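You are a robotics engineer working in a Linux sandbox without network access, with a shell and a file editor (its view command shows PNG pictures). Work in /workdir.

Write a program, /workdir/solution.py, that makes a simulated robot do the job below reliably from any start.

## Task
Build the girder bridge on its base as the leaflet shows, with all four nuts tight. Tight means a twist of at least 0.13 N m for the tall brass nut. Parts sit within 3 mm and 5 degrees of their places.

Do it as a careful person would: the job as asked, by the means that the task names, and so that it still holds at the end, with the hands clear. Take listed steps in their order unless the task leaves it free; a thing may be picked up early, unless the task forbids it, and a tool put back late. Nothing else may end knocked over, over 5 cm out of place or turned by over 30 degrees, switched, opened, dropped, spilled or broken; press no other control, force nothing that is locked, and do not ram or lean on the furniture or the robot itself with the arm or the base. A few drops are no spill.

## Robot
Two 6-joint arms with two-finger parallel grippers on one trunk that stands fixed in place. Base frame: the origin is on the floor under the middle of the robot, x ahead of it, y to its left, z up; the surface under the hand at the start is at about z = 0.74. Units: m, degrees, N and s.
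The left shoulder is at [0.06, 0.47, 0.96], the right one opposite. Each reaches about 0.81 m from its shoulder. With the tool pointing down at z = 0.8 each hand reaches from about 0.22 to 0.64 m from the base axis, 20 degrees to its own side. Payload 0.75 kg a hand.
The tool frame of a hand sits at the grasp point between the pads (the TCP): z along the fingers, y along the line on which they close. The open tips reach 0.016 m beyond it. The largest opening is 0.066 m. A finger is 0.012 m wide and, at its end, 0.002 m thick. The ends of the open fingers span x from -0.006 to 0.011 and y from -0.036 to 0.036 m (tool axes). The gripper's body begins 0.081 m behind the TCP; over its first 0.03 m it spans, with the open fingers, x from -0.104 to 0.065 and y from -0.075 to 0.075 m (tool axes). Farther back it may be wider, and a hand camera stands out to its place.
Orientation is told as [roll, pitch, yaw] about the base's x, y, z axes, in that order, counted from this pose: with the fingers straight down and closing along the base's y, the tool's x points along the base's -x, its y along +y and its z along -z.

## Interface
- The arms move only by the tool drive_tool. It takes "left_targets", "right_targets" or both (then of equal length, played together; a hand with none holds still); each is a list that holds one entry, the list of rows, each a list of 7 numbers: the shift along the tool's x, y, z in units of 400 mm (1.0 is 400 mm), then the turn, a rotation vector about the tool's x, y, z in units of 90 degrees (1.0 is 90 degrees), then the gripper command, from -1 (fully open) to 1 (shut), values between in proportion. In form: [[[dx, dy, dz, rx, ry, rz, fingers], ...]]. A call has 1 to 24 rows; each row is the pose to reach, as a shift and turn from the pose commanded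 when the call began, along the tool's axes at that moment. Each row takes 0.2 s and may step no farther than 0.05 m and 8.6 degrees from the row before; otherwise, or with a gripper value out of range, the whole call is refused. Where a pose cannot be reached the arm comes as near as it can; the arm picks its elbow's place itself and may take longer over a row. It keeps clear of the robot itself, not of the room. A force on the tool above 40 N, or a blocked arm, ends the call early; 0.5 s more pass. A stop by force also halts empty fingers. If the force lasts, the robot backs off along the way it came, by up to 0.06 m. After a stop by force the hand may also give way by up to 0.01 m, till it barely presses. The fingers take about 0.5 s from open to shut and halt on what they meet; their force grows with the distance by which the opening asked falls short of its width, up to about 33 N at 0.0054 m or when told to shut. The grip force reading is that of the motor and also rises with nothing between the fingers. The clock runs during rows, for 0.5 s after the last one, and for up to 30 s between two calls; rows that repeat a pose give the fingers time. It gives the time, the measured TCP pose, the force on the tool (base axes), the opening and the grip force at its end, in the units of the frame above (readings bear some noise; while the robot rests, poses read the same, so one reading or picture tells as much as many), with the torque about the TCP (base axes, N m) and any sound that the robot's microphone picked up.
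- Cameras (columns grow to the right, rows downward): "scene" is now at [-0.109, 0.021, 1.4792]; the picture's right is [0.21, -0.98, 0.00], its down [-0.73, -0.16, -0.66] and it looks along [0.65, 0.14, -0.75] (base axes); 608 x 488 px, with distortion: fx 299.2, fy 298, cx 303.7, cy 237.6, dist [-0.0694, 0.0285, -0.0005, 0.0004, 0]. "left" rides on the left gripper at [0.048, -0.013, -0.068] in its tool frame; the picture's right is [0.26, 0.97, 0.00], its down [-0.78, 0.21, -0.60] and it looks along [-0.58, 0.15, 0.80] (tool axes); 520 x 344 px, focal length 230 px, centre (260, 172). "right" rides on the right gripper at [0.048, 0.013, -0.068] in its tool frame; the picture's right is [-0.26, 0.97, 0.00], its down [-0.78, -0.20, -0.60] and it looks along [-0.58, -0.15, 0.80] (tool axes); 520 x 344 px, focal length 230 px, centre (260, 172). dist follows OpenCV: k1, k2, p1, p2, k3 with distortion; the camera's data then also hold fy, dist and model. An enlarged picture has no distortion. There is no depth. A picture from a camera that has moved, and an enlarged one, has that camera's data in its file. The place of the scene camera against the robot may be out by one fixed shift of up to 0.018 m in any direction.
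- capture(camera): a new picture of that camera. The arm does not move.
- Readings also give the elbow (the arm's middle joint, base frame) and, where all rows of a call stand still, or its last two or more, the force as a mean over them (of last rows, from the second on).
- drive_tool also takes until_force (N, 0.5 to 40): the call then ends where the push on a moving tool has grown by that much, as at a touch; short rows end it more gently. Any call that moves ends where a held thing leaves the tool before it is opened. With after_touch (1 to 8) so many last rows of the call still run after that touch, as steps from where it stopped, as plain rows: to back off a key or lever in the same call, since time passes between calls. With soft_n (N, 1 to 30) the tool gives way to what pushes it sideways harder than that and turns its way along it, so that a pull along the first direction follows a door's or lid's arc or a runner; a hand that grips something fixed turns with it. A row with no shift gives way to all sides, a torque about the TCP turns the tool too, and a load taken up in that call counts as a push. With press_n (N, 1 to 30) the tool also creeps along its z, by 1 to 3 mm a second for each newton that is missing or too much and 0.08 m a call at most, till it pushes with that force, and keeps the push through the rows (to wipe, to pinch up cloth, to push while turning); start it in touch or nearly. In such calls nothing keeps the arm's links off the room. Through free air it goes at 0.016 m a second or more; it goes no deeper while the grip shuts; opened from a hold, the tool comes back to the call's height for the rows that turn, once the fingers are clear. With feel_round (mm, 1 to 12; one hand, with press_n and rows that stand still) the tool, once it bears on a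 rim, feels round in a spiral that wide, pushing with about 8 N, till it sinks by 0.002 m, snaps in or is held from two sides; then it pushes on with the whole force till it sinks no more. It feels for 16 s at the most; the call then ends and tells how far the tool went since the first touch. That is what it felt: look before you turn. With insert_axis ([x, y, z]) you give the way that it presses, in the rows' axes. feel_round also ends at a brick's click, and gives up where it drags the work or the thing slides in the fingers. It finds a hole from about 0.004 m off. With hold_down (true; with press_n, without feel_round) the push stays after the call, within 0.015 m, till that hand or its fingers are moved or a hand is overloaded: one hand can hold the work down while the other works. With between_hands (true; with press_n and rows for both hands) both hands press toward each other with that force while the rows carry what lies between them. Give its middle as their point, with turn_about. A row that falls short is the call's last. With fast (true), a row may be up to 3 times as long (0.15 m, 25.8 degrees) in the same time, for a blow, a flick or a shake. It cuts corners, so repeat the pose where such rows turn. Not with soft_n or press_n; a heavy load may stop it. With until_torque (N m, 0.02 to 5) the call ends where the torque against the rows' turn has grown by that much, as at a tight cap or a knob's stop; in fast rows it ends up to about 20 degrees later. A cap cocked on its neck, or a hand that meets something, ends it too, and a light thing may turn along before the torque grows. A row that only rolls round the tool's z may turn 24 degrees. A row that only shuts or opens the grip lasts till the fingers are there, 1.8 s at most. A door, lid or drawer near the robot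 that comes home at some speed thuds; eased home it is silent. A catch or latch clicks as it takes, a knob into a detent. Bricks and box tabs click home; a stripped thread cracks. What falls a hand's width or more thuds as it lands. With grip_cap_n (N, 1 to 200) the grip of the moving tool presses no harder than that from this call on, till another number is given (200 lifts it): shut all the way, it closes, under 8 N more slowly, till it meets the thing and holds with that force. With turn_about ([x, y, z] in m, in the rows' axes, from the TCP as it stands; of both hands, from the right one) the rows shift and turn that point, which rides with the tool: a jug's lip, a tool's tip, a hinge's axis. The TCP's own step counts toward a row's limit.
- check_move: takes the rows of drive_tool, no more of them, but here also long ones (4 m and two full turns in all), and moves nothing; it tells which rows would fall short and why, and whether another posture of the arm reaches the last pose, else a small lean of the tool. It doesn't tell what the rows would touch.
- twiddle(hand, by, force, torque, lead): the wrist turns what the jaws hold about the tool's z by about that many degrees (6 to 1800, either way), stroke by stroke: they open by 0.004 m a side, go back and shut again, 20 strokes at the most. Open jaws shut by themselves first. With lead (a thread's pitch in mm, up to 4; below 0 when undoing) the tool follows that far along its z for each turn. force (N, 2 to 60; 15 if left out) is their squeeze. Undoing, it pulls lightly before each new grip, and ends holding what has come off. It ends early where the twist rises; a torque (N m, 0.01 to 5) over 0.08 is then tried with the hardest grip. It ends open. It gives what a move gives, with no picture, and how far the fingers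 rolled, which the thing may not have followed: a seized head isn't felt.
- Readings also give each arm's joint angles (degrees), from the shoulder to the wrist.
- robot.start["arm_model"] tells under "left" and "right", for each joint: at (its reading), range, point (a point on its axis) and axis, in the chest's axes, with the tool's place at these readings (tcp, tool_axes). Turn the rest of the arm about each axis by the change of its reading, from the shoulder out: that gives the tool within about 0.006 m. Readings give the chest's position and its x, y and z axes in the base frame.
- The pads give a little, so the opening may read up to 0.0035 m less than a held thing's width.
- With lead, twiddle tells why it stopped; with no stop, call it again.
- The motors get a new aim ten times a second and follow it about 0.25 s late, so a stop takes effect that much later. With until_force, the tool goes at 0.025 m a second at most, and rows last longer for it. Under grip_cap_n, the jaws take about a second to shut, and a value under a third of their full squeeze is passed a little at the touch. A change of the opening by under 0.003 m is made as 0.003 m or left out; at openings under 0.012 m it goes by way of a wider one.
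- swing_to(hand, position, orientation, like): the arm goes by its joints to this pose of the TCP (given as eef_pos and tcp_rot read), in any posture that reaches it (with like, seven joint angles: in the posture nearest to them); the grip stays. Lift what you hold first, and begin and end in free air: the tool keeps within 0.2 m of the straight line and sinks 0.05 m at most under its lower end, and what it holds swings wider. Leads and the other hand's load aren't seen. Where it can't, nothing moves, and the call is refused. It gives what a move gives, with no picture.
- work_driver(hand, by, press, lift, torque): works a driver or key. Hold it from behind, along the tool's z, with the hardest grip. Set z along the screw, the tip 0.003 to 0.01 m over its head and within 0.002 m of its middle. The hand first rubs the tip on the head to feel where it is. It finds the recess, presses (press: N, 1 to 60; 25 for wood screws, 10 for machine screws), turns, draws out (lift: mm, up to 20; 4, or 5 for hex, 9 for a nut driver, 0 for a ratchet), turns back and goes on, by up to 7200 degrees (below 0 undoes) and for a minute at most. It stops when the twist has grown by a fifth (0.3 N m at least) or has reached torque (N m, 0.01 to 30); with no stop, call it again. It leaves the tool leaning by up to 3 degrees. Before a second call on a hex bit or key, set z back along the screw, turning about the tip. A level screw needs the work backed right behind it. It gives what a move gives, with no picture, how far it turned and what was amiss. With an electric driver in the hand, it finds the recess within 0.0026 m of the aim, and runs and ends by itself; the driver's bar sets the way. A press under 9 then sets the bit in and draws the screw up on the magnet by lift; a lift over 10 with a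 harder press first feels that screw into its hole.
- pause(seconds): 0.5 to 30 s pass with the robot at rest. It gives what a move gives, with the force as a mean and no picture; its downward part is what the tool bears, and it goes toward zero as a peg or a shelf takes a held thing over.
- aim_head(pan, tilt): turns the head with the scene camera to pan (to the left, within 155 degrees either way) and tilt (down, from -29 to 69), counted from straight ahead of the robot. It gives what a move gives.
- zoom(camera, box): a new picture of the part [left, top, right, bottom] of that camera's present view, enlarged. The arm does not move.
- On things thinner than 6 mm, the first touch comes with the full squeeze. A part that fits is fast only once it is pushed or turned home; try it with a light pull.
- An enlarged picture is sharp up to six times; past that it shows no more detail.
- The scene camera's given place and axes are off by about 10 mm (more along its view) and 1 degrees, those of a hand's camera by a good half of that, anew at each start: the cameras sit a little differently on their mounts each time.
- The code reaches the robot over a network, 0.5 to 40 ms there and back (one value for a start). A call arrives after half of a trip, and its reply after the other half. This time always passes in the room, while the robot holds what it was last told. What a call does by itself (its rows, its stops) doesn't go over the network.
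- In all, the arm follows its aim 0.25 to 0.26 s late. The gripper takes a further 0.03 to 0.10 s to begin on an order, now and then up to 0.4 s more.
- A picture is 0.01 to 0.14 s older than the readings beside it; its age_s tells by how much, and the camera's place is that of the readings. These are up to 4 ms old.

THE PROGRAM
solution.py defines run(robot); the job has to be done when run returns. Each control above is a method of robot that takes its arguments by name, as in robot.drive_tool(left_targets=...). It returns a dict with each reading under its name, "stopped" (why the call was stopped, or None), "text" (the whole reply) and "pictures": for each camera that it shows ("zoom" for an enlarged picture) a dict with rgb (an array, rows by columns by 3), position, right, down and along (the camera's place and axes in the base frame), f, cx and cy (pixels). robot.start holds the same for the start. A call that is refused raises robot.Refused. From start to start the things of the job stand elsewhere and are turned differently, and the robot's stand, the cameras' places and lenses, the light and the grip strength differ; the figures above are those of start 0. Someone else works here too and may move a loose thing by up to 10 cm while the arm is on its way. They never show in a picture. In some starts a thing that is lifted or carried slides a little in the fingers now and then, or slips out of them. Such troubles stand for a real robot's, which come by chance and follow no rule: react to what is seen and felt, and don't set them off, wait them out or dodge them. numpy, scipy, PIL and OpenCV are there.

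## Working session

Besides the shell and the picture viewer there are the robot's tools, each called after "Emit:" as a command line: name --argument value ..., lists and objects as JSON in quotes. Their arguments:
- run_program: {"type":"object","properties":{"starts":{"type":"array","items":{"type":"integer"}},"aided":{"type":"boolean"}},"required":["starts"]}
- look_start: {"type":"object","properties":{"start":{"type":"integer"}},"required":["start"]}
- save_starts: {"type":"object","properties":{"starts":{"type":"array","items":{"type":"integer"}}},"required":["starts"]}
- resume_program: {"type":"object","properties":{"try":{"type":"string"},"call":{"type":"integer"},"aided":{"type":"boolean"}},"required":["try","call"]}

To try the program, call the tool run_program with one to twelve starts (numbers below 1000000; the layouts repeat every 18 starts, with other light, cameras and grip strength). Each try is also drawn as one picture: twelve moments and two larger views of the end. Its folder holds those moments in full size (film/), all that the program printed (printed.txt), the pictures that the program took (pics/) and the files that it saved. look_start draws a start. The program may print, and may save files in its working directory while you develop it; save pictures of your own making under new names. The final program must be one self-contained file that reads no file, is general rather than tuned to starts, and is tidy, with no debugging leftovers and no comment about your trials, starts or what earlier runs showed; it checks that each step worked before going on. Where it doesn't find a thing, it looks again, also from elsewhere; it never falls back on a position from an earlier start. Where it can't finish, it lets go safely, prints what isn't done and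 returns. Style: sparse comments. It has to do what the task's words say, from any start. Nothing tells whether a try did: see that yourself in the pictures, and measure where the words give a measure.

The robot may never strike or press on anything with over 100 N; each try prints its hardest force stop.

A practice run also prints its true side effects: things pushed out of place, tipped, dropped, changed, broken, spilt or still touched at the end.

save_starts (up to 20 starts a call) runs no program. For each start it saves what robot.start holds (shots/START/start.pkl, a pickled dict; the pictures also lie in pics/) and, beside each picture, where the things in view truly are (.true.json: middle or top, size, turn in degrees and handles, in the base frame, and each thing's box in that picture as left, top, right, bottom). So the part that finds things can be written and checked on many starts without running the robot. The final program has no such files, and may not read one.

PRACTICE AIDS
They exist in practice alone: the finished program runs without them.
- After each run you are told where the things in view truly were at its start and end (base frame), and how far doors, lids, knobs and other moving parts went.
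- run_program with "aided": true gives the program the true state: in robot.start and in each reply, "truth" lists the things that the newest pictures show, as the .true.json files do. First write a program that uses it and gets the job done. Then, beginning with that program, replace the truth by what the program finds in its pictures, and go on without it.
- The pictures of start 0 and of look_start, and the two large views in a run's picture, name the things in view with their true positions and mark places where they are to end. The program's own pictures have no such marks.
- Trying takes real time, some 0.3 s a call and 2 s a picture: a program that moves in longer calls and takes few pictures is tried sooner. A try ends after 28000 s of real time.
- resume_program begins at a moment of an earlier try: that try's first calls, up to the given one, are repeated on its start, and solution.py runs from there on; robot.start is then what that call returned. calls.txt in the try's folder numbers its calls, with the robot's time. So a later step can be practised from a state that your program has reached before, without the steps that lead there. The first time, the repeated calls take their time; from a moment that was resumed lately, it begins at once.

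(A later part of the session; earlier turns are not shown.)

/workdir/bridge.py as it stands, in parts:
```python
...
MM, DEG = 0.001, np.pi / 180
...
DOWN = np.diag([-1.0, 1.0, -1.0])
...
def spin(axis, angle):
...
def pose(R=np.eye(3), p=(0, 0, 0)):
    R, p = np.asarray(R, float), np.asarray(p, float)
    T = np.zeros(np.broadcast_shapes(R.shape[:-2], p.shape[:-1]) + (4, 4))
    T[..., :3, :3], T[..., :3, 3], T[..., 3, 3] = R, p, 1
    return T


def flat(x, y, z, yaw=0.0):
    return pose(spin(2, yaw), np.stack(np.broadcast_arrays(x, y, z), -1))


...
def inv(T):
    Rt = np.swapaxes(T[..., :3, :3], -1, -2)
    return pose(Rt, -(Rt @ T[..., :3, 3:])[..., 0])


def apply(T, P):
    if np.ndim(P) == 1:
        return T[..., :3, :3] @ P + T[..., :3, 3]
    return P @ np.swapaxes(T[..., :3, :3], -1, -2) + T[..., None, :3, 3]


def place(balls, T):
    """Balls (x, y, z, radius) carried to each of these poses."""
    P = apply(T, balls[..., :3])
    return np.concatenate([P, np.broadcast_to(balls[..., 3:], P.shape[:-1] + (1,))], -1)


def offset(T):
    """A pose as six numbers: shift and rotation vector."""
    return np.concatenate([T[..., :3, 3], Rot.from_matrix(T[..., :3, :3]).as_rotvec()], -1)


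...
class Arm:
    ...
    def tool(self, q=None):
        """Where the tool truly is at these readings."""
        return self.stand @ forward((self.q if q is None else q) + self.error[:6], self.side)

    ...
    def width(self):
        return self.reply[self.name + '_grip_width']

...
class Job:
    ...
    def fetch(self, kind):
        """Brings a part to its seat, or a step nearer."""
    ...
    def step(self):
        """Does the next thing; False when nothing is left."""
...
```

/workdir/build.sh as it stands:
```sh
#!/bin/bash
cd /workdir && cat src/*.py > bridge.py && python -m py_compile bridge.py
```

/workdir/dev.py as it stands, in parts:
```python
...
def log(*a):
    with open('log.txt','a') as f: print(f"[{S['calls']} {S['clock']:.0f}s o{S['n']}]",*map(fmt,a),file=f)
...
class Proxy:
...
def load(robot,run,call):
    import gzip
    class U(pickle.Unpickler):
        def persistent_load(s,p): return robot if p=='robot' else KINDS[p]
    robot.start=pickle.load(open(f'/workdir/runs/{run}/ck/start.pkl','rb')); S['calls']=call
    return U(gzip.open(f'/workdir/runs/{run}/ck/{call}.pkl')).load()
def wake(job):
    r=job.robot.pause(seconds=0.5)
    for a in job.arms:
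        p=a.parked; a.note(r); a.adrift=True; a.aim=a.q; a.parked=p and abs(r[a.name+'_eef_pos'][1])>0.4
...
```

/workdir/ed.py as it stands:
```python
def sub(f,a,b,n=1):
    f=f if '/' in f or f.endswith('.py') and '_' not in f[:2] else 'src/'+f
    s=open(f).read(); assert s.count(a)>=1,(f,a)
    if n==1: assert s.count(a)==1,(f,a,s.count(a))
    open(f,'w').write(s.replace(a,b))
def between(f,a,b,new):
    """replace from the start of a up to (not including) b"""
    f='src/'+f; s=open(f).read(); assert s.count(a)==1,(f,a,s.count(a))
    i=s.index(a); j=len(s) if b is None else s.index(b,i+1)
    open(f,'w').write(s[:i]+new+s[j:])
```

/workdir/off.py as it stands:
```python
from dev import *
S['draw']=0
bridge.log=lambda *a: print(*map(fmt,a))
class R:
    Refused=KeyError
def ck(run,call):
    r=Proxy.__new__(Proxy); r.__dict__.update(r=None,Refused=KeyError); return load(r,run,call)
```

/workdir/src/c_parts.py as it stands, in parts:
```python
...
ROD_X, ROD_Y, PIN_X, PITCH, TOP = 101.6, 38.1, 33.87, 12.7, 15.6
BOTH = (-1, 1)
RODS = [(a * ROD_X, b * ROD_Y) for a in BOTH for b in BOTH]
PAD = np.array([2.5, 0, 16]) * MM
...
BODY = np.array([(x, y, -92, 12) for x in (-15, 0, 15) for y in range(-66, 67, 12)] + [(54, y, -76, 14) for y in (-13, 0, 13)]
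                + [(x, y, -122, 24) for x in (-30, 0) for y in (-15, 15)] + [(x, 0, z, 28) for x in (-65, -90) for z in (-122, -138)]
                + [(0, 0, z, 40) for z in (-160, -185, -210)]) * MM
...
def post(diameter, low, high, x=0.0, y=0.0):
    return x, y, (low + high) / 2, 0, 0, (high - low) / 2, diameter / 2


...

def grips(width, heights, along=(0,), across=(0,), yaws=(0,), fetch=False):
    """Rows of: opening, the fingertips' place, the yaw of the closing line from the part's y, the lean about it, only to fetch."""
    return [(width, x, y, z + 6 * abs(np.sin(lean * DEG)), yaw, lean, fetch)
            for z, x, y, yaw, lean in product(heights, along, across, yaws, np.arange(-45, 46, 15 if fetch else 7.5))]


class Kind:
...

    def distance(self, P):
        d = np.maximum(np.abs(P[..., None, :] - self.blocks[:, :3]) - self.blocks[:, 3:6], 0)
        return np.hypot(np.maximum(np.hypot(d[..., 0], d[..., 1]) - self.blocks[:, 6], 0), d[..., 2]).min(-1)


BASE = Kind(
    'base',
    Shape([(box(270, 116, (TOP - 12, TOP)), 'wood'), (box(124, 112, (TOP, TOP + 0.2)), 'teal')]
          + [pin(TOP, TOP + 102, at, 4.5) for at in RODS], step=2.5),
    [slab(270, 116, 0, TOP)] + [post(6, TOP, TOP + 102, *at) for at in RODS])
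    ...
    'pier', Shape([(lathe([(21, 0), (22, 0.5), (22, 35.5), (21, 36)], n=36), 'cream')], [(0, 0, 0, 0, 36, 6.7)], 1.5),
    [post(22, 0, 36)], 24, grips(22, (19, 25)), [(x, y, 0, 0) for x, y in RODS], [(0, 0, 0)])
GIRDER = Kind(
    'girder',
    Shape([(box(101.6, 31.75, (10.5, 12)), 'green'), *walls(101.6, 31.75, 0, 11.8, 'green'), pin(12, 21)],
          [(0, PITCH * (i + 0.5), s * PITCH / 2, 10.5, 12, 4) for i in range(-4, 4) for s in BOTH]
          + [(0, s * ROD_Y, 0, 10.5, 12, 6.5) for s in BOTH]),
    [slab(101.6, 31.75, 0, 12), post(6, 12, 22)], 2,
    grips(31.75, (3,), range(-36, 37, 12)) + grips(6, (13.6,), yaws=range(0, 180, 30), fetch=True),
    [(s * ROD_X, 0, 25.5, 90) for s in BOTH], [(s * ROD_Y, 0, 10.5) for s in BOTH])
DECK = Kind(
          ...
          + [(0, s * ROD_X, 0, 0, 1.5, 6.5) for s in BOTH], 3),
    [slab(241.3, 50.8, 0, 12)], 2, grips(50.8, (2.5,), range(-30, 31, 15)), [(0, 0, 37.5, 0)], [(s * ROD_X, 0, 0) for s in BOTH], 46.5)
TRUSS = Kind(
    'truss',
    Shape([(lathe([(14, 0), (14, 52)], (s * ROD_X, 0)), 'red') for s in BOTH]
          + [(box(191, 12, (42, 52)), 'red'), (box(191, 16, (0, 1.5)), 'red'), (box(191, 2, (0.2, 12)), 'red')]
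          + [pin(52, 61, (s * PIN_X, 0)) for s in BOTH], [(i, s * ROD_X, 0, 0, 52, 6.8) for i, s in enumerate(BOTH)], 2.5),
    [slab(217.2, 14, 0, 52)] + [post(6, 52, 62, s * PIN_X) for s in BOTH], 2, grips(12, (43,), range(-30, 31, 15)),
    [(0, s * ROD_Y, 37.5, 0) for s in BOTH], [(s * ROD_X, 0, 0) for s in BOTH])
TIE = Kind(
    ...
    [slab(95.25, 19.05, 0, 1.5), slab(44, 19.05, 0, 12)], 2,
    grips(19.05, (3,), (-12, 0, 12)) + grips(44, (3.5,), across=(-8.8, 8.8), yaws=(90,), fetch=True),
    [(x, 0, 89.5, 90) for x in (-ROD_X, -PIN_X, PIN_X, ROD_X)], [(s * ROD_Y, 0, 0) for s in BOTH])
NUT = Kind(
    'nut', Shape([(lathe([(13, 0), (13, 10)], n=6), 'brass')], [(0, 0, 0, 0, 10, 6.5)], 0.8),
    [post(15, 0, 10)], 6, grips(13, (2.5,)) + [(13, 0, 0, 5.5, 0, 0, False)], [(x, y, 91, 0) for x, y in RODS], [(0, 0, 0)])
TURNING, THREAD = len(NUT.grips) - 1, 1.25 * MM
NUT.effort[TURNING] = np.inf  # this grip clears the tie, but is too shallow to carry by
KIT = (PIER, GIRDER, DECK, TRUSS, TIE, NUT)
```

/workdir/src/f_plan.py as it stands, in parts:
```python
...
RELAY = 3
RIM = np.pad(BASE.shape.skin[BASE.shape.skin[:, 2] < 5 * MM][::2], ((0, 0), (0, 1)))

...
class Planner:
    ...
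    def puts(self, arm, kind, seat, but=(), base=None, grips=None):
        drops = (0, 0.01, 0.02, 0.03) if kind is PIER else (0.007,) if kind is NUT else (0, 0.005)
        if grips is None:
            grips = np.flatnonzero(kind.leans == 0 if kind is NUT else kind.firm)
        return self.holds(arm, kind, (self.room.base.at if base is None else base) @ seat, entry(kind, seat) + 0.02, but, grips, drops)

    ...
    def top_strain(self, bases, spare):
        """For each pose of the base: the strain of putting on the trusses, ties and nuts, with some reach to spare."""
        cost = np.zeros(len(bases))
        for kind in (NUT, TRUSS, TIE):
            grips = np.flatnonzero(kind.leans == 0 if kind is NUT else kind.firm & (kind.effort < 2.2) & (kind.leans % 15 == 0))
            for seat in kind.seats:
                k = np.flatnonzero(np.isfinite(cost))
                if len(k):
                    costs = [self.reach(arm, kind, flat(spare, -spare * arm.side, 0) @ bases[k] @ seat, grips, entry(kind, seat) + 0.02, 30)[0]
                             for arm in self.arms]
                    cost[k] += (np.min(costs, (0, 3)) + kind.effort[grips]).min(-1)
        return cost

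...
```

```bash
cd /workdir && cat > t30.py <<'E'
from off import *
job=ck('034_start1',150); arm=job.arms[0]; b=job.room.base.at
T=arm.tool(); print(T[:3,3]*1e3,arm.q/DEG, offset(inv(arm.target)@T)*1e3)
print('pier in base',apply(inv(b),(T@arm.grip)[:3,3])*1e3)
for x,y in RODS:
    print(x,y,[apply(inv(T)@b,np.array([x,y,TOP+h])*MM)*1e3 for h in (101,80,40)])
E
python t30.py; sed -n 146,152p runs/034_start1/calls.txt | cut -c1-200; ls runs/034_start1/film; sed -n 76,125p <(grep -v ' align ' runs/034_start1/log.txt) | grep -v 'over False\|base 4'| cut -c1-150 | sed 's/  */ /g'
```

```text
[568.4 -18.4 792.2] [ 38.9  60.8  49.4  18.4  35.5 -24.8] [ 8.4  1.5  9.2  0.3 -1.9 -5.1]
pier in base [-104.4   38.4   17.9]
-101.6 -38.1 [array([-19.2, -67.6, -66.7]), array([ -6.5, -67.6, -49.9]), array([ 17.7, -67.8, -18.1])]
-101.6 38.1 [array([-49.5,  -1.7, -43.3]), array([-36.8,  -1.8, -26.6]), array([-12.7,  -1.9,   5.3])]
101.6 -38.1 [array([-159.3, -169.7,   39.2]), array([-146.6, -169.8,   56. ]), array([-122.5, -169.9,   87.8])]
101.6 38.1 [array([-189.7, -103.8,   62.6]), array([-177. , -103.9,   79.3]), array([-152.8, -104.1,  111.2])]
146 201.2 s drive_tool
147 202.7 s drive_tool
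148 204.2 s drive_tool
149 205.8 s drive_tool
150 207.4 s drive_tool
151 208.7 s drive_tool
152 209.6 s drive_tool
00_0s.png
01_35s.png
02_52s.png
03_77s.png
04_104s.png
05_136s.png
06_161s.png
07_201s.png
08_251s.png
09_315s.png
10_377s.png
11_458s.png
[200 269s o50] over True 1.83 -1.28 1.00 [1.7 0.7] [-0.2, -0.6, -0.4, 0.5, -0.5, -0.6] 57.88
[205 275s o52] inspect 0 0.96 112.00 [ 0.1 -0. -0.1 0.1 -0.1 0.2] hand [ 0.2 -0.3 0.9 0.1 -0.1 0.1] 20.80
[205 275s o52] over True 0.97 3.31 0.67 [0.8 0.6] [-0.2, -0.7, -0.3, 0.6, -0.5, -0.5] 57.89
[206 278s o52] sink 11.61 9.31 [-8.6, 6.5, 6.8]
[207 280s o52] sink 11.18 8.87 [5.7, -5.1, 6.5]
[211 283s o54] inspect 0 1.00 108.50 [-0.1 0.2 0.5 -0.2 3.1 0. ] hand [-0.5 0.1 0. 0. 0.1 0. ] 20.80
[211 283s o54] in 5.17 -0.03 100.97 1.51
[217 290s o56] inspect 0 0.97 106.00 [ 0. -0.1 -0.1 -0.2 -0.3 0.2] hand [ 0.2 -0.1 -0.1 -0. -0. -0. ] 20.80
[217 290s o56] over True 0.97 3.37 0.53 [0.4 0.9] [-0.1, -0.6, -0.7, 0.1, -0.1, 0.2] 60.89
[219 295s o56] sink -4.17 2.34 [-3.8, 2.6, 4.3]
[222 295s o58] inspect 0 1.00 120.50 [ 0.1 0. -0.4 -0.3 4.1 -0.1] hand [-0.4 0.2 -0.4 -0. 0.1 -0. ] 20.80
[222 295s o58] in 0.91 -15.90 85.10 3.94
[226 301s o58] sink 35.63 14.92 [-10.4, 9.0, 13.3]
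[227 303s o58] sink 34.68 13.97 [5.7, -3.2, 6.1]
[231 306s o60] inspect 0 0.97 99.50 [-0.9 0. -0.9 -0.1 -2.3 -0.1] hand [ 0.1 -0. 0. -0. -0. 0. ] 20.50
[231 306s o60] in 0.35 -64.62 36.38 0.57
[236 309s o62] check 0.68 [-0.3 0.2 0.3 0.2 0.2 0. ]
[236 309s o62] CHECKPOINT cpu 19.09
[236 309s o62] MOVE pier l lean -15 pad [-2.4 0. 19.9] c 1.4=0.0+0.0 drop 0 [634.2 159.1]->[310. 40. 740.] 
[240 321s o63] locate pier 1.00 [ 0.6 0.6 0.7 0.1 -0.1 -0. ]
[242 324s o64] locate pier 1.00 [-0. -0.2 0.1 0. -0.1 -0. ]
[245 328s o64] down [-0.4 0.5 0.2 0.2 -0.2 0.2] [ 0.5 0.5 -0.1]
[246 329s o64] width 19.20 22.00 33.60
[249 331s o65] inspect 0 1.00 102.50 [-0.4 -0.3 0. -0.1 -0. 0.1] hand [ 0.8 -0.3 0.6 0.1 -0. -0. ] 19.20
[254 341s o66] inspect 0 1.00 73.50 [ 0.1 -0. -0.3 -0.1 -0.1 -0. ] hand [0. 0. 0. 0. 0. 0.] 19.20
[257 345s o66] set down 1.02 [-0.9 1.2 0.3 0.2 -0.3 -0.2]
[260 348s o67] locate pier 1.00 [ 0.2 -0.1 0. 0.1 -0. -0. ]
[260 348s o67] CHECKPOINT cpu 20.20
[260 348s o67] MOVE pier r lean 0 pad [-2.5 0. 19. ] c 0.0=0.0+0.0 drop 0 [310.6 41.2]->[ 513.5 -245. 755.6] SEAT
[264 360s o68] locate pier 0.96 [-0.9 -0.7 1.1 0. 0.1 -0. ]
[266 363s o69] locate pier 0.94 [ 0. -0.1 0.3 0. 0.1 -0. ]
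[269 366s o69] down [-0.5 0.4 -0.9 0.1 -0.4 -0.1] [-0. 0.5 0.9]
[270 368s o69] width 20.50 22.00 33.10
[273 370s o70] inspect 0 0.98 130.50 [-0.1 -0.1 -0. -0.2 0. 0.4] hand [ 0.7 -0.3 0.1 -0. 0. 0. ] 20.50
[278 374s o72] inspect 0 0.99 120.50 [-0. 0. 0.1 0. 0.1 0.5] hand [ 0.5 0.1 0.3 0. -0.1 0. ] 20.50
```

```bash
cd /workdir; grep -l truth *.py; ls runs | tail -30 | tr '\n' ' '
```

```text
t4.py
t6.py
016_start0 016_start3 017_start0 017_start3 018_start0 018_start15 018_start4 019_start0 020_start0 021_start0 022_start0 023_start0 024_start0 025_start0 026_start0 027_start0 028_start0 029_start0 030_start0 031_start0 032_start0 033_start0 034_start1 034_start2 034_start3 034_start4 034_start5 034_start6 034_start7 034_start8 
```

```bash
cd /workdir; grep -n truth t6.py | cut -c1-200
```

```text
7:truth={'tie':on(.406,.326,-105),'girder':on(.368,.154,-14),'pier':on(.559,.312,0),'base':on(.528,-.025,-90),'nut':on(.476,-.239,165),'deck':on(.413,-.025,-90)}
19:        W=truth.get(k) if k!='truss' else (on(.284,.038,91) if sg>0 else on(.352,-.072,83))
```

```bash
cd /workdir && cat > solution.py <<'E'
import sys; sys.path.insert(0,'/workdir')
from dev import *
def run(robot):
    job=load(Proxy(robot),'034_start1',117); wake(job)
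    def truth(tag):
        r=job.robot.capture(camera='scene'); t=r['truth']; t=t['things'] if isinstance(t,dict) else t
        b=[x for x in t if 'base' in x['name']][0]; p=[x for x in t if 'pier' in x['name'] and abs(x['centre'][1]+0.035)<.03 and x['centre'][0]>0.55]
        log('   T',tag,b['centre'][:2],b['yaw'],[(x['centre'],x['tilt']) for x in p])
    shift=Arm.shift
    def sh(a,rise,step=2*MM):
        for n in range(2 if rise<-0.015 else 1):
            shift(a,rise/(2 if rise<-0.015 else 1),step)
            if a.held: truth(f'{(a.tool()-a.target)[:3,3]*1e3} {offset(inv(a.target)@a.tool())[3:]/DEG} {a.reply[a.name+"_ft_force"]}')
    Arm.shift=sh
    for k in range(2):
        try: job.step()
        except Trouble as e: log('TROUBLE',e); truth('end'); break
E
echo
```

```text
(no output)
```

Emit:
resume_program --try "034_start1" --call 117 --aided true

```text
start 1: the program ran to its end; ended at 257 s after 92 calls; force stops 0; side effects: none; picture: runs/035_start1/film.png
truly, at the start (base frame, m): bridge base middle [0.543, -0.115, 0.798], turned -85.0 degrees; cream pier middle [0.573, 0.189, 0.758], turned -136.0 degrees; cream pier middle [0.627, 0.18, 0.758], turned -126.0 degrees; cream pier middle [0.63, 0.082, 0.758], turned -1.0 degrees; cream pier middle [0.665, 0.285, 0.758], turned 13.0 degrees; green cross girder middle [0.553, 0.096, 0.75], turned -144.0 degrees; green cross girder middle [0.397, 0.104, 0.75], turned 5.0 degrees; blue bridge deck middle [0.418, -0.07, 0.746], turned -88.0 degrees; red side truss middle [0.338, -0.086, 0.77], turned -90.0 degrees; red side truss middle [0.292, -0.135, 0.77], turned -92.0 degrees; yellow top tie middle [0.384, 0.288, 0.746], turned -43.0 degrees; yellow top tie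 middle [0.476, 0.195, 0.746], turned 152.0 degrees; yellow top tie middle [0.276, 0.286, 0.746], turned 102.0 degrees; yellow top tie middle [0.507, 0.293, 0.746], turned 44.0 degrees; tall brass nut middle [0.65, -0.357, 0.745], turned -58.0 degrees; tall brass nut middle [0.6, -0.334, 0.745], turned 54.0 degrees
truly, at the end (base frame, m): bridge base middle [0.543, -0.116, 0.798], turned -85.0 degrees; cream pier middle [0.307, 0.053, 0.758], turned -168.0 degrees; cream pier middle [0.627, 0.18, 0.758], turned -126.0 degrees; cream pier middle [0.572, -0.011, 0.774], turned -12.0 degrees; cream pier middle [0.496, -0.018, 0.774], turned -27.0 degrees; green cross girder middle [0.553, 0.096, 0.75], turned -144.0 degrees; green cross girder middle [0.397, 0.104, 0.75], turned 5.0 degrees; blue bridge deck middle [0.418, -0.07, 0.746], turned -88.0 degrees; red side truss middle [0.338, -0.086, 0.77], turned -90.0 degrees; red side truss middle [0.292, -0.135, 0.77], turned -92.0 degrees; yellow top tie middle [0.384, 0.288, 0.746], turned -43.0 degrees; yellow top tie middle [0.476, 0.195, 0.746], turned 152.0 degrees; yellow top tie middle [0.276, 0.286, 0.746], turned 102.0 degrees; yellow top tie middle [0.507, 0.293, 0.746], turned 44.0 degrees; tall brass nut middle [0.506, -0.341, 0.745], turned -105.0 degrees; tall brass nut middle [0.65, -0.357, 0.745], turned -58.0 degrees
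```

```bash
cd /workdir && grep -v ' align \|over False\|base 4' runs/035_start1/log.txt | cut -c1-190 | sed 's/  */ /g' | sed -n 1,36p
```

```text
[118 166s o0] MOVE pier l lean -38 pad [-2. 0. 21.1] c 2.0=0.1+0.0 drop 0 [635.1 61.4]->[574.1 -30.4 755.6] SEAT
[123 177s o1] locate pier 0.99 [ 0.3 0.2 0.6 0. -0. -0. ]
[125 180s o2] locate pier 1.00 [0.1 0.1 0.1 0. 0. 0. ]
[127 183s o3] locate pier 1.00 [-0. -0. 0.2 0. -0. -0. ]
[129 186s o4] locate pier 0.99 [-0.3 -0.1 -0.2 0.1 -0. -0. ]
[132 189s o4] down [-0.3 -1.6 0.1 0.3 -0. 0.1] [-0.9 -1.3 0.1]
[133 190s o4] width 20.80 22.00 32.60
[135 192s o4] T [ 1.5 -2.1 -0.6] [ 0.1 -0.4 0.3] [13.4, -7.5, -5.8] [0.543, -0.115] -85.00 []
[137 192s o5] inspect 0 0.96 91.50 [-0.3 -0.3 -0.1 -0.1 -0.3 0.1] hand [ 0.5 -0.6 0.4 0. 0. -0. ] 20.80
[142 196s o7] inspect 0 0.96 101.00 [-0.2 0. 0.3 -0.1 0.3 -0. ] hand [-0.6 0.1 0.8 0.1 0. 0. ] 20.80
[148 205s o9] inspect 0 0.97 103.00 [ 0. -0. -0. -0.2 -0.1 -0.4] hand [-0.8 0.1 0.4 0.1 0.1 0. ] 20.80
[148 205s o9] over True 0.90 1.42 0.45 [ 0.6 -0.7] [0.3, -0.5, -0.7, 0.3, -0.1, -0.3] 43.25
[150 207s o9] T [-0.4 -1.1 1.9] [ 0.2 -0.3 0.1] [2.5, -0.5, 3.9] [0.543, -0.115] -85.00 [([0.571, -0.012, 0.875], 0)]
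[152 208s o9] T [ 0.2 -0.2 1. ] [ 0.2 -0. 0.2] [1.3, 0.4, 3.4] [0.543, -0.115] -85.00 [([0.571, -0.011, 0.865], 2)]
[154 209s o9] T [ 0.3 -0.5 1. ] [ 0.1 -0.1 0.2] [0.9, 0.2, 3.5] [0.543, -0.115] -85.00 [([0.572, -0.011, 0.863], 2)]
[154 209s o9] sink -0.00 1.05 [0.9, 0.2, 3.5]
[157 209s o11] inspect 0 0.99 97.00 [ 0.1 0.1 -0.2 0.2 2.2 0.3] hand [-0.6 0.1 -0.3 0. 0.2 -0. ] 20.80
[157 209s o11] in 0.22 -11.20 89.80 1.96
[159 211s o11] T [ 1.1 -0.3 1.4] [ 0.1 -0.1 0. ] [0.5, -0.3, 4.7] [0.543, -0.115] -85.00 [([0.572, -0.011, 0.855], 2)]
[161 212s o11] T [ 1.1 -0.4 2.1] [ 0.1 -0.3 -0. ] [1.1, -0.3, 3.6] [0.543, -0.116] -85.00 [([0.573, -0.011, 0.846], 2)]
[163 213s o11] T [ 1.2 -0.6 2.4] [ 0.1 -0.3 0.2] [0.8, -0.5, 4.1] [0.543, -0.116] -85.00 [([0.573, -0.011, 0.838], 2)]
[165 214s o11] T [ 1.3 -0.7 2.3] [ 0.2 -0.2 0.1] [0.4, 0.8, 3.9] [0.544, -0.116] -85.00 [([0.573, -0.011, 0.829], 1)]
[167 215s o11] T [ 1.2 -0.2 2.9] [ 0.2 -0.6 0.2] [1.4, -1.3, 3.8] [0.544, -0.116] -85.00 [([0.573, -0.011, 0.822], 1)]
[169 217s o11] T [1. 0.2 1.9] [ 0. -0.3 -0. ] [-2.6, 1.0, 2.6] [0.543, -0.116] -85.00 [([0.573, -0.011, 0.812], 1)]
[171 218s o11] T [0.9 0.1 2. ] [ 0. -0.2 -0.1] [-0.8, 0.9, 2.8] [0.543, -0.116] -85.00 [([0.572, -0.011, 0.804], 1)]
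[173 219s o11] T [0.8 0.4 1.1] [ 0.2 0. -0.1] [-3.4, 2.5, 3.1] [0.543, -0.116] -85.00 [([0.572, -0.011, 0.794], 1)]
[175 220s o11] T [ 0.6 -0.3 0.4] [ 0.3 0. -0. ] [0.2, 0.5, 2.7] [0.543, -0.116] -85.00 [([0.572, -0.011, 0.785], 0)]
[177 221s o11] T [ 0.7 0.4 -0.9] [ 0.3 0.1 -0.1] [-2.3, 3.5, 3.1] [0.543, -0.116] -85.00 [([0.572, -0.011, 0.774], 0)]
[179 222s o11] T [ 0.7 0.4 -0.1] [0.3 0.1 0. ] [-4.2, 3.5, 4.4] [0.543, -0.116] -85.00 [([0.572, -0.011, 0.774], 0)]
[179 222s o11] sink 0.85 -0.07 [-4.2, 3.5, 4.4]
[182 222s o13] inspect 0 0.98 57.50 [-0.1 -0. 0.1 0. -1.8 0.1] hand [ 0.2 -0.1 0. -0. 0. -0. ] 20.80
[182 222s o13] in 0.31 -100.75 0.25 0.35
[187 226s o15] check 1.00 [-0.4 -0.5 0.5 0.3 0.2 0. ]
[187 226s o15] MOVE pier l lean -8 pad [-2.5 0. 19.5] c 1.0=0.0+0.0 drop 0 [580. 169.2]->[310. 40. 740.] 
[191 236s o16] locate pier 1.00 [ 0. 0.8 0.8 0.1 -0. -0. ]
[194 239s o16] down [ 1.5 0.7 -0.9 0.1 0.2 0.2] [-1. 1.3 0.7]
```

```bash
cd /workdir && for s in 1 2 3 4 5 6 7 8; do d=runs/034_start$s; echo $s $(stat -c %y $d/ck/start.pkl | cut -c12-19) $(stat -c %y $d/log.txt | cut -c12-19) $(tail -1 $d/log.txt); done; free -m; df -h /workdir | tail -1; du -sh runs; grep -h -B3 -A12 'left the tool' runs/034_start7/log.txt | grep -v 'align\|over F' | cut -c1-170 | sed 's/  */ /g' | head -24; echo; grep -h -B4 -A3 'left the tool' runs/034_start[2-68]/log.txt | grep -v 'align\|over F' | cut -c1-150 | sed 's/  */ /g' | head -30
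```

```text
1 03:35:42 03:43:01 [373 429s o85] END cpu 55.22 MB 420.20
2 03:35:50 03:43:25 [346 490s o62] END cpu 48.44 MB 415.88
3 03:35:55 03:54:20 [818 1002s o537] END cpu 67.31 MB 467.92
4 03:35:40 03:48:10 [532 606s o118] END cpu 46.24 MB 384.93
5 03:35:44 03:48:06 [540 564s o119] END cpu 48.50 MB 450.38
6 03:35:54 03:48:07 [599 749s o139] END cpu 63.94 MB 488.38
7 03:35:53 03:49:14 [571 626s o131] END cpu 47.05 MB 457.80
8 03:35:44 03:40:50 [299 273s o43] END cpu 51.93 MB 460.42
               total        used        free      shared  buff/cache   available
Mem:            3984         278        3783          13          95        3706
Swap:              0           0           0
/dev/vda        252G  5.1G   77G   7% /
3.6G	runs
[339 428s o99] down [ 1. 1. 0.6 -0.1 0.5 0.5] [ 1.1 -0.9 -0.1]
[340 429s o99] width 4.80 6.00 29.80
[343 431s o100] inspect 0 0.98 268.00 [ 0.4 0.6 0. 0.4 0.5 -0.4] hand [-0.2 -0.2 -0.1 0.1 -0. 0. ] 4.80
[345 442s o100] !! drive_tool stopped in row 20 (left hand): the held thing left the tool; the commanded pose is now the measured one ['stopped in row 20 (left hand): the
[345 442s o100] TROUBLE the left arm was stopped: stopped in row 20 (left hand): the held thing left the tool; the commanded pose is now the measured one ridge.py", line 
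[345 442s o100] CHECKPOINT cpu 21.12
[363 452s o100] survey [561.2 -76.2] -89.78 missing [0, 0, 0, 0, 0, 0]
[363 452s o100] CHECKPOINT cpu 25.97
[363 452s o100] MOVE girder l lean -38 pad [-12. 0. 6.7] c 3.1=0.5+0.2 drop 0 [657.2 279.6]->[560.8 25.3 781.1] SEAT
[366 465s o101] locate girder 0.94 [ 1.3 0.4 0.1 0.1 0.1 -0.1]
[368 468s o102] locate girder 0.95 [-0.2 0.1 0.3 0.1 0.1 0. ]
[370 471s o102] down [ 2.4 0.6 -0.4 -0.2 0.3 0.3] [-2.1 0.4 -1.1]
[371 472s o102] width 31.40 31.75 29.80
[374 474s o103] inspect 0 0.94 219.50 [-1.8 0.6 0.6 0.1 -0.3 1.3] hand [ 1.4 -0.4 0.3 -0. -0.1 -0. ] 31.40
[379 479s o104] base 4 0.85 [-0.1 0.1 0. -0. 0. 0. ] hand [-0.4 -0.4 1.2 -0.2 0.3 -0. ]

[406 521s o116] base 25 0.32 [ 0. -0. 0. -0. 0. -0.] hand [ 0.9 0.1 0.5 -0.1 0.1 0.1]
[406 521s o116] TROUBLE the base is not where it was dge.py", line 1459, in inspect
[406 521s o116] CHECKPOINT cpu 34.56
[408 532s o116] !! drive_tool stopped in row 20 (left hand): the held thing left the tool; the commanded pose is now the measured one ['heard: thud', 
[408 532s o116] TROUBLE the left arm was stopped: stopped in row 20 (left hand): the held thing left the tool; the commanded pose is now the measured 
[408 532s o116] CHECKPOINT cpu 34.92
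[425 539s o116] survey [522.2 78.6] -94.05 missing [0, 1, 0, 0, 0, 0]
[425 539s o116] CHECKPOINT cpu 39.42
```

```bash
cd /workdir && grep -h 'MOVE girder' runs/034_start7/log.txt | cut -c1-150; grep -h 'MOVE girder' runs/034_start6/log.txt | cut -c1-150 | head -4; python - <<'E'
from off import *
for run,c in (('034_start7',345),('034_start6',408)):
    job=ck(run,c); a=job.arms[0]; print(a.tool()[:3,3]*1e3,a.tool()[:3,2].round(2)*10,a.q/DEG,a.width())
E
ls runs/034_start7/film runs/034_start6/film | tr '\n' ' '
```

```text
[265 321s o61] MOVE girder l lean -15 pad [ 0.   0.  15.2] c 5.1=0.0+0.1 drop 0 [564.8 126.5]->[370.  60. 740.] 
[285 354s o82] MOVE girder r lean -8 pad [0.  0.  3.8] c 0.1=0.0+0.0 drop 0 [369.3  60.4]->[ 561.5 -177.6  781.1] SEAT
[328 402s o96] MOVE girder l lean 30 pad [ 0.   0.  16.6] c 9.3=0.6+0.5 drop 0 [701.2 317.2]->[655. 300. 740.] 
[363 452s o100] MOVE girder l lean -38 pad [-12.    0.    6.7] c 3.1=0.5+0.2 drop 0 [657.2 279.6]->[560.8  25.3 781.1] SEAT
[275 336s o62] MOVE girder l lean 0 pad [0. 0. 3.] c 0.0=0.0+0.0 drop 0 [378.8 262.3]->[521.4 187.  781.1] SEAT
[318 387s o77] MOVE girder l lean 38 pad [12.   0.   6.7] c 3.9=0.4+1.2 drop 0 [717.6 432.1]->[519.  -16.5 781.1] SEAT
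[362 448s o102] MOVE girder l lean 15 pad [0.  0.  4.6] c 3.6=0.1+0.0 drop 0 [520.1 260.5]->[460. 280. 740.] 
[380 482s o106] MOVE girder l lean 38 pad [12.   0.   6.7] c 2.9=0.0+0.6 drop 0 [458.7 282.5]->[515.  -22.5 781.1] SEAT
[646.7 305.5 781. ] [ 3.3 -3.5 -8.7] [  9.8  52.1  66.1  28.   42.2 124.7] 0.0
[471.6 256.9 980.4] [-4.8 -0.5 -8.7] [ 22.7  43.2  43.4  15.9 116.3  26.4] 0.0
runs/034_start6/film: 00_0s.png 01_33s.png 02_67s.png 03_96s.png 04_126s.png 05_187s.png 06_232s.png 07_325s.png 08_403s.png 09_509s.png 10_705s.png 11_749s.png  runs/034_start7/film: 00_0s.png 01_31s.png 02_65s.png 03_91s.png 04_119s.png 05_153s.png 06_203s.png 07_255s.png 08_318s.png 09_397s.png 10_524s.png 11_640s.png 
```

```bash
cd /workdir && for s in 4 5 7; do grep -h -A12 'station' runs/034_start$s/log.txt | grep -v 'align\|over F' | cut -c1-170 | sed 's/  */ /g' | head -1; grep -h 'haul' runs/034_start$s/log.txt | tail -4 | cut -c1-150| sed 's/  */ /g'; grep -h -B1 station runs/034_start$s/log.txt | head -1; done; python - <<'E'
from off import *
print(len(RIM),RIM.min(0)*1e3,RIM.max(0)*1e3); print(RIM[:12]*1e3)
E
```

```text
[415 538s o102] station MOVE deck r lean -15 pad [0. 0. 4.1] c 0.6=0.1+0.1 drop 0 [513.9 -80.9]->[383.9 -60.9 793.1] []
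[430 560s o103] haul [ 0.1 -1.7 -0.3] [-15.9 12.3 0. ] [1.1 0.5 1.2] [15.4, 6.1, -4.6] 50.20
[431 562s o103] haul [ 0.7 -1.2 -0.6] [-15.8 11.6 0. ] [1.1 0.3 1.4] [10.1, 4.2, -4.3] 50.20
[432 563s o103] haul [-2.1 -0.8 -0.4] [-15.6 11.1 0. ] [1.2 0.3 1.4] [13.3, 7.4, -3.0] 50.20
[433 565s o103] haul [-0.1 -1.6 -0.8] [-16.4 10.8 0. ] [1.3 0.2 1. ] [13.2, 7.6, -2.9] 50.20
[415 538s o102] CHECKPOINT  cpu 25.90
[388 485s o101] station MOVE deck r lean -30 pad [0. 0. 5.5] c 1.6=0.2+0.2 drop 0 [545. -23.2]->[414.9 -23.2 793.1] []
[405 510s o102] haul [-2.5 -0.5 -1.6] [-17.1 11.9 -0.2] [ 2. -0.3 0.7] [14.4, 7.7, -4.2] 50.50
[406 512s o102] haul [ 2.1 -2.3 -0.8] [-18.1 11.7 -0.8] [ 1.8 -0.2 0.5] [13.4, 8.4, -6.4] 50.50
[407 513s o102] haul [-1.8 -1. -1.3] [-17.3 10.8 -0.8] [ 2. -0.5 0.9] [14.5, 8.1, -5.2] 50.50
[408 514s o102] haul [ 1. -2. -0.3] [-18. 10.4 -1.1] [ 1.8 -0.4 0.6] [13.0, 6.3, -5.4] 50.50
[388 485s o101] CHECKPOINT  cpu 25.22
[436 550s o124] station MOVE deck r lean 22 pad [0. 0. 4.8] c 1.7=0.7+0.3 drop 0 [561.2 -76.1]->[ 401.2 -156.1 793.1] ['tie']
[477 614s o129] haul [-0.6 -0.3 -1.1] [-8. 3.3 -5.4] [ 2. -0.4 0.4] [13.2, 7.0, -3.5] 50.60
[478 616s o129] haul [ 1.2 -0. -1.5] [-8.2 3.1 -5.4] [ 1.8 -0.4 0.3] [12.5, 7.1, -4.9] 50.60
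[479 617s o129] haul [ 0.1 -1.1 -1.8] [-7.7 3.1 -6. ] [ 2. -0.4 -0. ] [12.8, 7.2, -4.9] 50.60
[480 619s o129] haul [-1. -0.9 -1.7] [-7.7 2.7 -6.8] [ 2.1 -0.6 0.2] [12.6, 6.7, -3.3] 50.60
[436 550s o124] CHECKPOINT  cpu 30.20
64 [-135.   -58.     3.6    0. ] [135.   58.    3.6   0. ]
[[-131.3  -58.     3.6    0. ]
 [-135.   -46.9    3.6    0. ]
 [-135.   -34.6    3.6    0. ]
 [-135.   -22.2    3.6    0. ]
 [-135.    -9.9    3.6    0. ]
 [-135.     2.5    3.6    0. ]
 [-135.    14.8    3.6    0. ]
 [-135.    24.7    3.6    0. ]
 [-135.    37.     3.6    0. ]
 [-135.    49.4    3.6    0. ]
 [-131.3   58.     3.6    0. ]
 [-123.9   58.     3.6    0. ]]
```

```bash
cd /workdir
cp -r src src_034 && python - <<'E'
from ed import *
# ---- parts
between('c_parts.py','def grips(','    def distance(self, P):','''def grips(width, heights, along=(0,), across=(0,), yaws=(0,), past=0, leans=np.arange(-45, 46, 7.5), fetch=False):
    """Rows of: opening, the fingertips' place, the yaw of the closing line from the part's y, the lean about it, only to fetch.

    Leaning fingers reach `past` the middle of a round thing, lest they squeeze it out.
    """
    return [(width, *((x, y, z + 6 * abs(np.sin(lean * DEG))) - past * np.sin(lean * DEG) * spin(2, yaw * DEG)[:, 0]), yaw, lean, fetch)
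            for z, x, y, yaw, lean in product(heights, along, across, yaws, leans)]


def fetching(width, heights, leans=(-55, -45, -30, -15, 0, 15, 30, 45, 55), **where):
    """Grips that bring a part near, or set it upright, but are not fit to seat it."""
    return grips(width, heights, leans=leans, fetch=True, **where)


class Kind:
    """A sort of part: its looks, the room it takes, its symmetry, its grips, its seats (x, y, z, yaw) on the base's top, and how it can fall."""

    def __init__(self, name, shape, blocks, symmetry=2, holds=(), seats=(), holes=(), tips=101, falls=()):
        self.name, self.shape, self.colour = name, shape, shape.solids[0][1]
        self.blocks = np.float32(blocks) * np.float32(MM)
        self.turns = flat(0, 0, 0, np.arange(symmetry) * 2 * np.pi / symmetry)
        self.round = symmetry > 6
        self.seats = [flat(x * MM, y * MM, (TOP + z) * MM, yaw * DEG) for x, y, z, yaw in seats]
        self.holes, self.tips = np.array(holes) * MM, (TOP + tips) * MM
        self.rests = [np.eye(4)]
        for R in (spin(axis, angle * DEG) for axis, angle in falls):
            self.rests.append(pose(R, -np.r_[(R @ shape.middle)[:2], (shape.at @ R[2]).min()]))
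        width, x, y, z, yaw, self.leans, fetch = np.array(holds, float).reshape(-1, 7).T
        R = spin(2, yaw * DEG) @ spin(1, self.leans * DEG) @ DOWN
        self.grips = pose(R, np.c_[x, y, z] * MM - R @ PAD)
        self.widths, self.firm, self.styles = width * MM, fetch == 0, self.leans + 100 * yaw + 1e5 * fetch
        self.effort = np.square(self.leans / 28) + np.square(x / 18) + 4 * fetch + 0.03 * (z - z.min(initial=99)) * (fetch == 0)
        body = place(BODY, self.grips)
        self.effort[(self.distance(body[..., :3]) - body[..., 3]).min(1) < 4 * MM] = np.inf

''')
sub('c_parts.py',"[post(22, 0, 36)], 24, grips(22, (19, 25)), [(x, y, 0, 0) for x, y in RODS], [(0, 0, 0)])",
 "[post(22, 0, 36)], 36, grips(22, (19, 25), past=2) + fetching(22, (25,), (-62, -55, 55, 62), past=2),\n    [(x, y, 0, 0) for x, y in RODS], [(0, 0, 0)], falls=[(1, 90)])")
sub('c_parts.py',"grips(6, (13.6,), yaws=range(0, 180, 30), fetch=True),\n    [(s * ROD_X, 0, 25.5, 90) for s in BOTH], [(s * ROD_Y, 0, 10.5) for s in BOTH])",
 "fetching(6, (13.6,), yaws=range(0, 180, 30), past=1),\n    [(s * ROD_X, 0, 25.5, 90) for s in BOTH], [(s * ROD_Y, 0, 10.5) for s in BOTH], falls=[(0, 90), (0, 151), (1, 170)])")
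sub('c_parts.py',"[(s * ROD_X, 0, 0) for s in BOTH], 46.5)","[(s * ROD_X, 0, 0) for s in BOTH], 46.5,\n    falls=[(0, 180)])")
sub('c_parts.py',"2, grips(12, (43,), range(-30, 31, 15)),\n    [(0, s * ROD_Y, 37.5, 0) for s in BOTH], [(s * ROD_X, 0, 0) for s in BOTH])",
 "2,\n    grips(12, (43,), range(-30, 31, 15)) + fetching(6, (53,), (-55, -45, 45, 55), along=(-PIN_X, PIN_X), yaws=(90,)),\n    [(0, s * ROD_Y, 37.5, 0) for s in BOTH], [(s * ROD_X, 0, 0) for s in BOTH], falls=[(0, 90)])")
sub('c_parts.py',"grips(44, (3.5,), across=(-8.8, 8.8), yaws=(90,), fetch=True),","fetching(44, (3.5,), across=(-8.8, 8.8), yaws=(90,)),")
sub('c_parts.py',"for x in (-ROD_X, -PIN_X, PIN_X, ROD_X)], [(s * ROD_Y, 0, 0) for s in BOTH])","for x in (-ROD_X, -PIN_X, PIN_X, ROD_X)], [(s * ROD_Y, 0, 0) for s in BOTH], falls=[(0, 90), (0, 180)])")
sub('c_parts.py',"[post(15, 0, 10)], 6, grips(13, (2.5,)) + [(13, 0, 0, 5.5, 0, 0, False)], [(x, y, 91, 0) for x, y in RODS], [(0, 0, 0)])",
 "[post(15, 0, 10)], 6,\n    fetching(13, (2.5,), past=1) + fetching(15, (2.5,), (-45, 45), yaws=(90,)) + grips(13, (2.5, 5.5), (-PAD[0] / MM,), leans=(0,)),\n    [(x, y, 91, 0) for x, y in RODS], [(0, 0, 0)], falls=[(0, 90)])")
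sub('f_plan.py',"grips = np.flatnonzero(kind.leans == 0 if kind is NUT else kind.firm)\n","grips = np.flatnonzero(kind.firm)\n")
sub('f_plan.py',"np.flatnonzero(kind.leans == 0 if kind is NUT else kind.firm & (kind.effort < 2.2)","np.flatnonzero(kind.firm & (kind.effort < 2.2)")
sub('f_plan.py',"RIM = np.pad(BASE.shape.skin[BASE.shape.skin[:, 2] < 5 * MM][::2], ((0, 0), (0, 1)))","RIM = np.pad(BASE.shape.skin[BASE.shape.skin[:, 2] < 5 * MM], ((0, 0), (0, 1)))")
E
./build.sh && python - <<'E'
from off import *
print(NUT.grips[-2:].round(4)*1e3, NUT.effort, [len(k.grips) for k in KIT], [np.isfinite(k.effort).sum() for k in KIT])
print(TRUSS.effort[-8:],GIRDER.rests[2][:3,3]*1e3)
E
cat t23.py
```

```text
[[[-1000.      0.      0.      0. ]
  [    0.   1000.      0.      0. ]
  [    0.      0.  -1000.     18.5]
  [    0.      0.      0.   1000. ]]

 [[-1000.      0.      0.      0. ]
  [    0.   1000.      0.      0. ]
  [    0.      0.  -1000.     21.5]
  [    0.      0.      0.   1000. ]]] [7.9 6.6 5.1 4.3 4.  4.3 5.1 6.6 7.9 6.6 6.6 0.  inf] [30, 145, 65, 73, 57, 13] [np.int64(30), np.int64(145), np.int64(64), np.int64(73), np.int64(57), np.int64(12)]
[11.4 10.1 10.1 11.4 11.4 10.1 10.1 11.4] [-0.   5.1 19.1]
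from dev import *
import re,sys
S['draw']=0
run=sys.argv[1]
for l in open(f'runs/{run}/log.txt'):
    m=re.search(r'o(\d+)\]  inspect (\d+) ([\d.]+)',l)
    if not m: continue
    k=int(m[1])-int(m[2])
    if len(sys.argv)>2 and str(k) not in sys.argv[2:]: continue
    views,bodies,screens,poses,free,search=loadfit(f'runs/{run}/o/{k}.pkl')
    part,=bodies
    out=[]
    for n,(pivot,x,z) in enumerate(SLIPS):
        f=fit(views,bodies,screens,{'slip': pose(spin(1, pivot * DEG), (x * MM, 0, z * MM)), 'hand': np.eye(4)},free,(5, 3, 2, 1, 0.6) if n else (3, 2, 1.5, 1, 0.6))
        out.append((f.merit,f.share[part],offset(f.poses['slip'])))
    print(k,part.kind.name,'first',fmt(out[0][0]),fmt(out[0][1]),fmt(out[0][2]))
    far=[o for o in out if np.linalg.norm((o[2]-out[0][2])*[1e3,1e3,1e3,20,20,20])>2]
    for o in sorted(far,key=lambda o:-o[0])[:2]: print('      ',*map(fmt,o))
```

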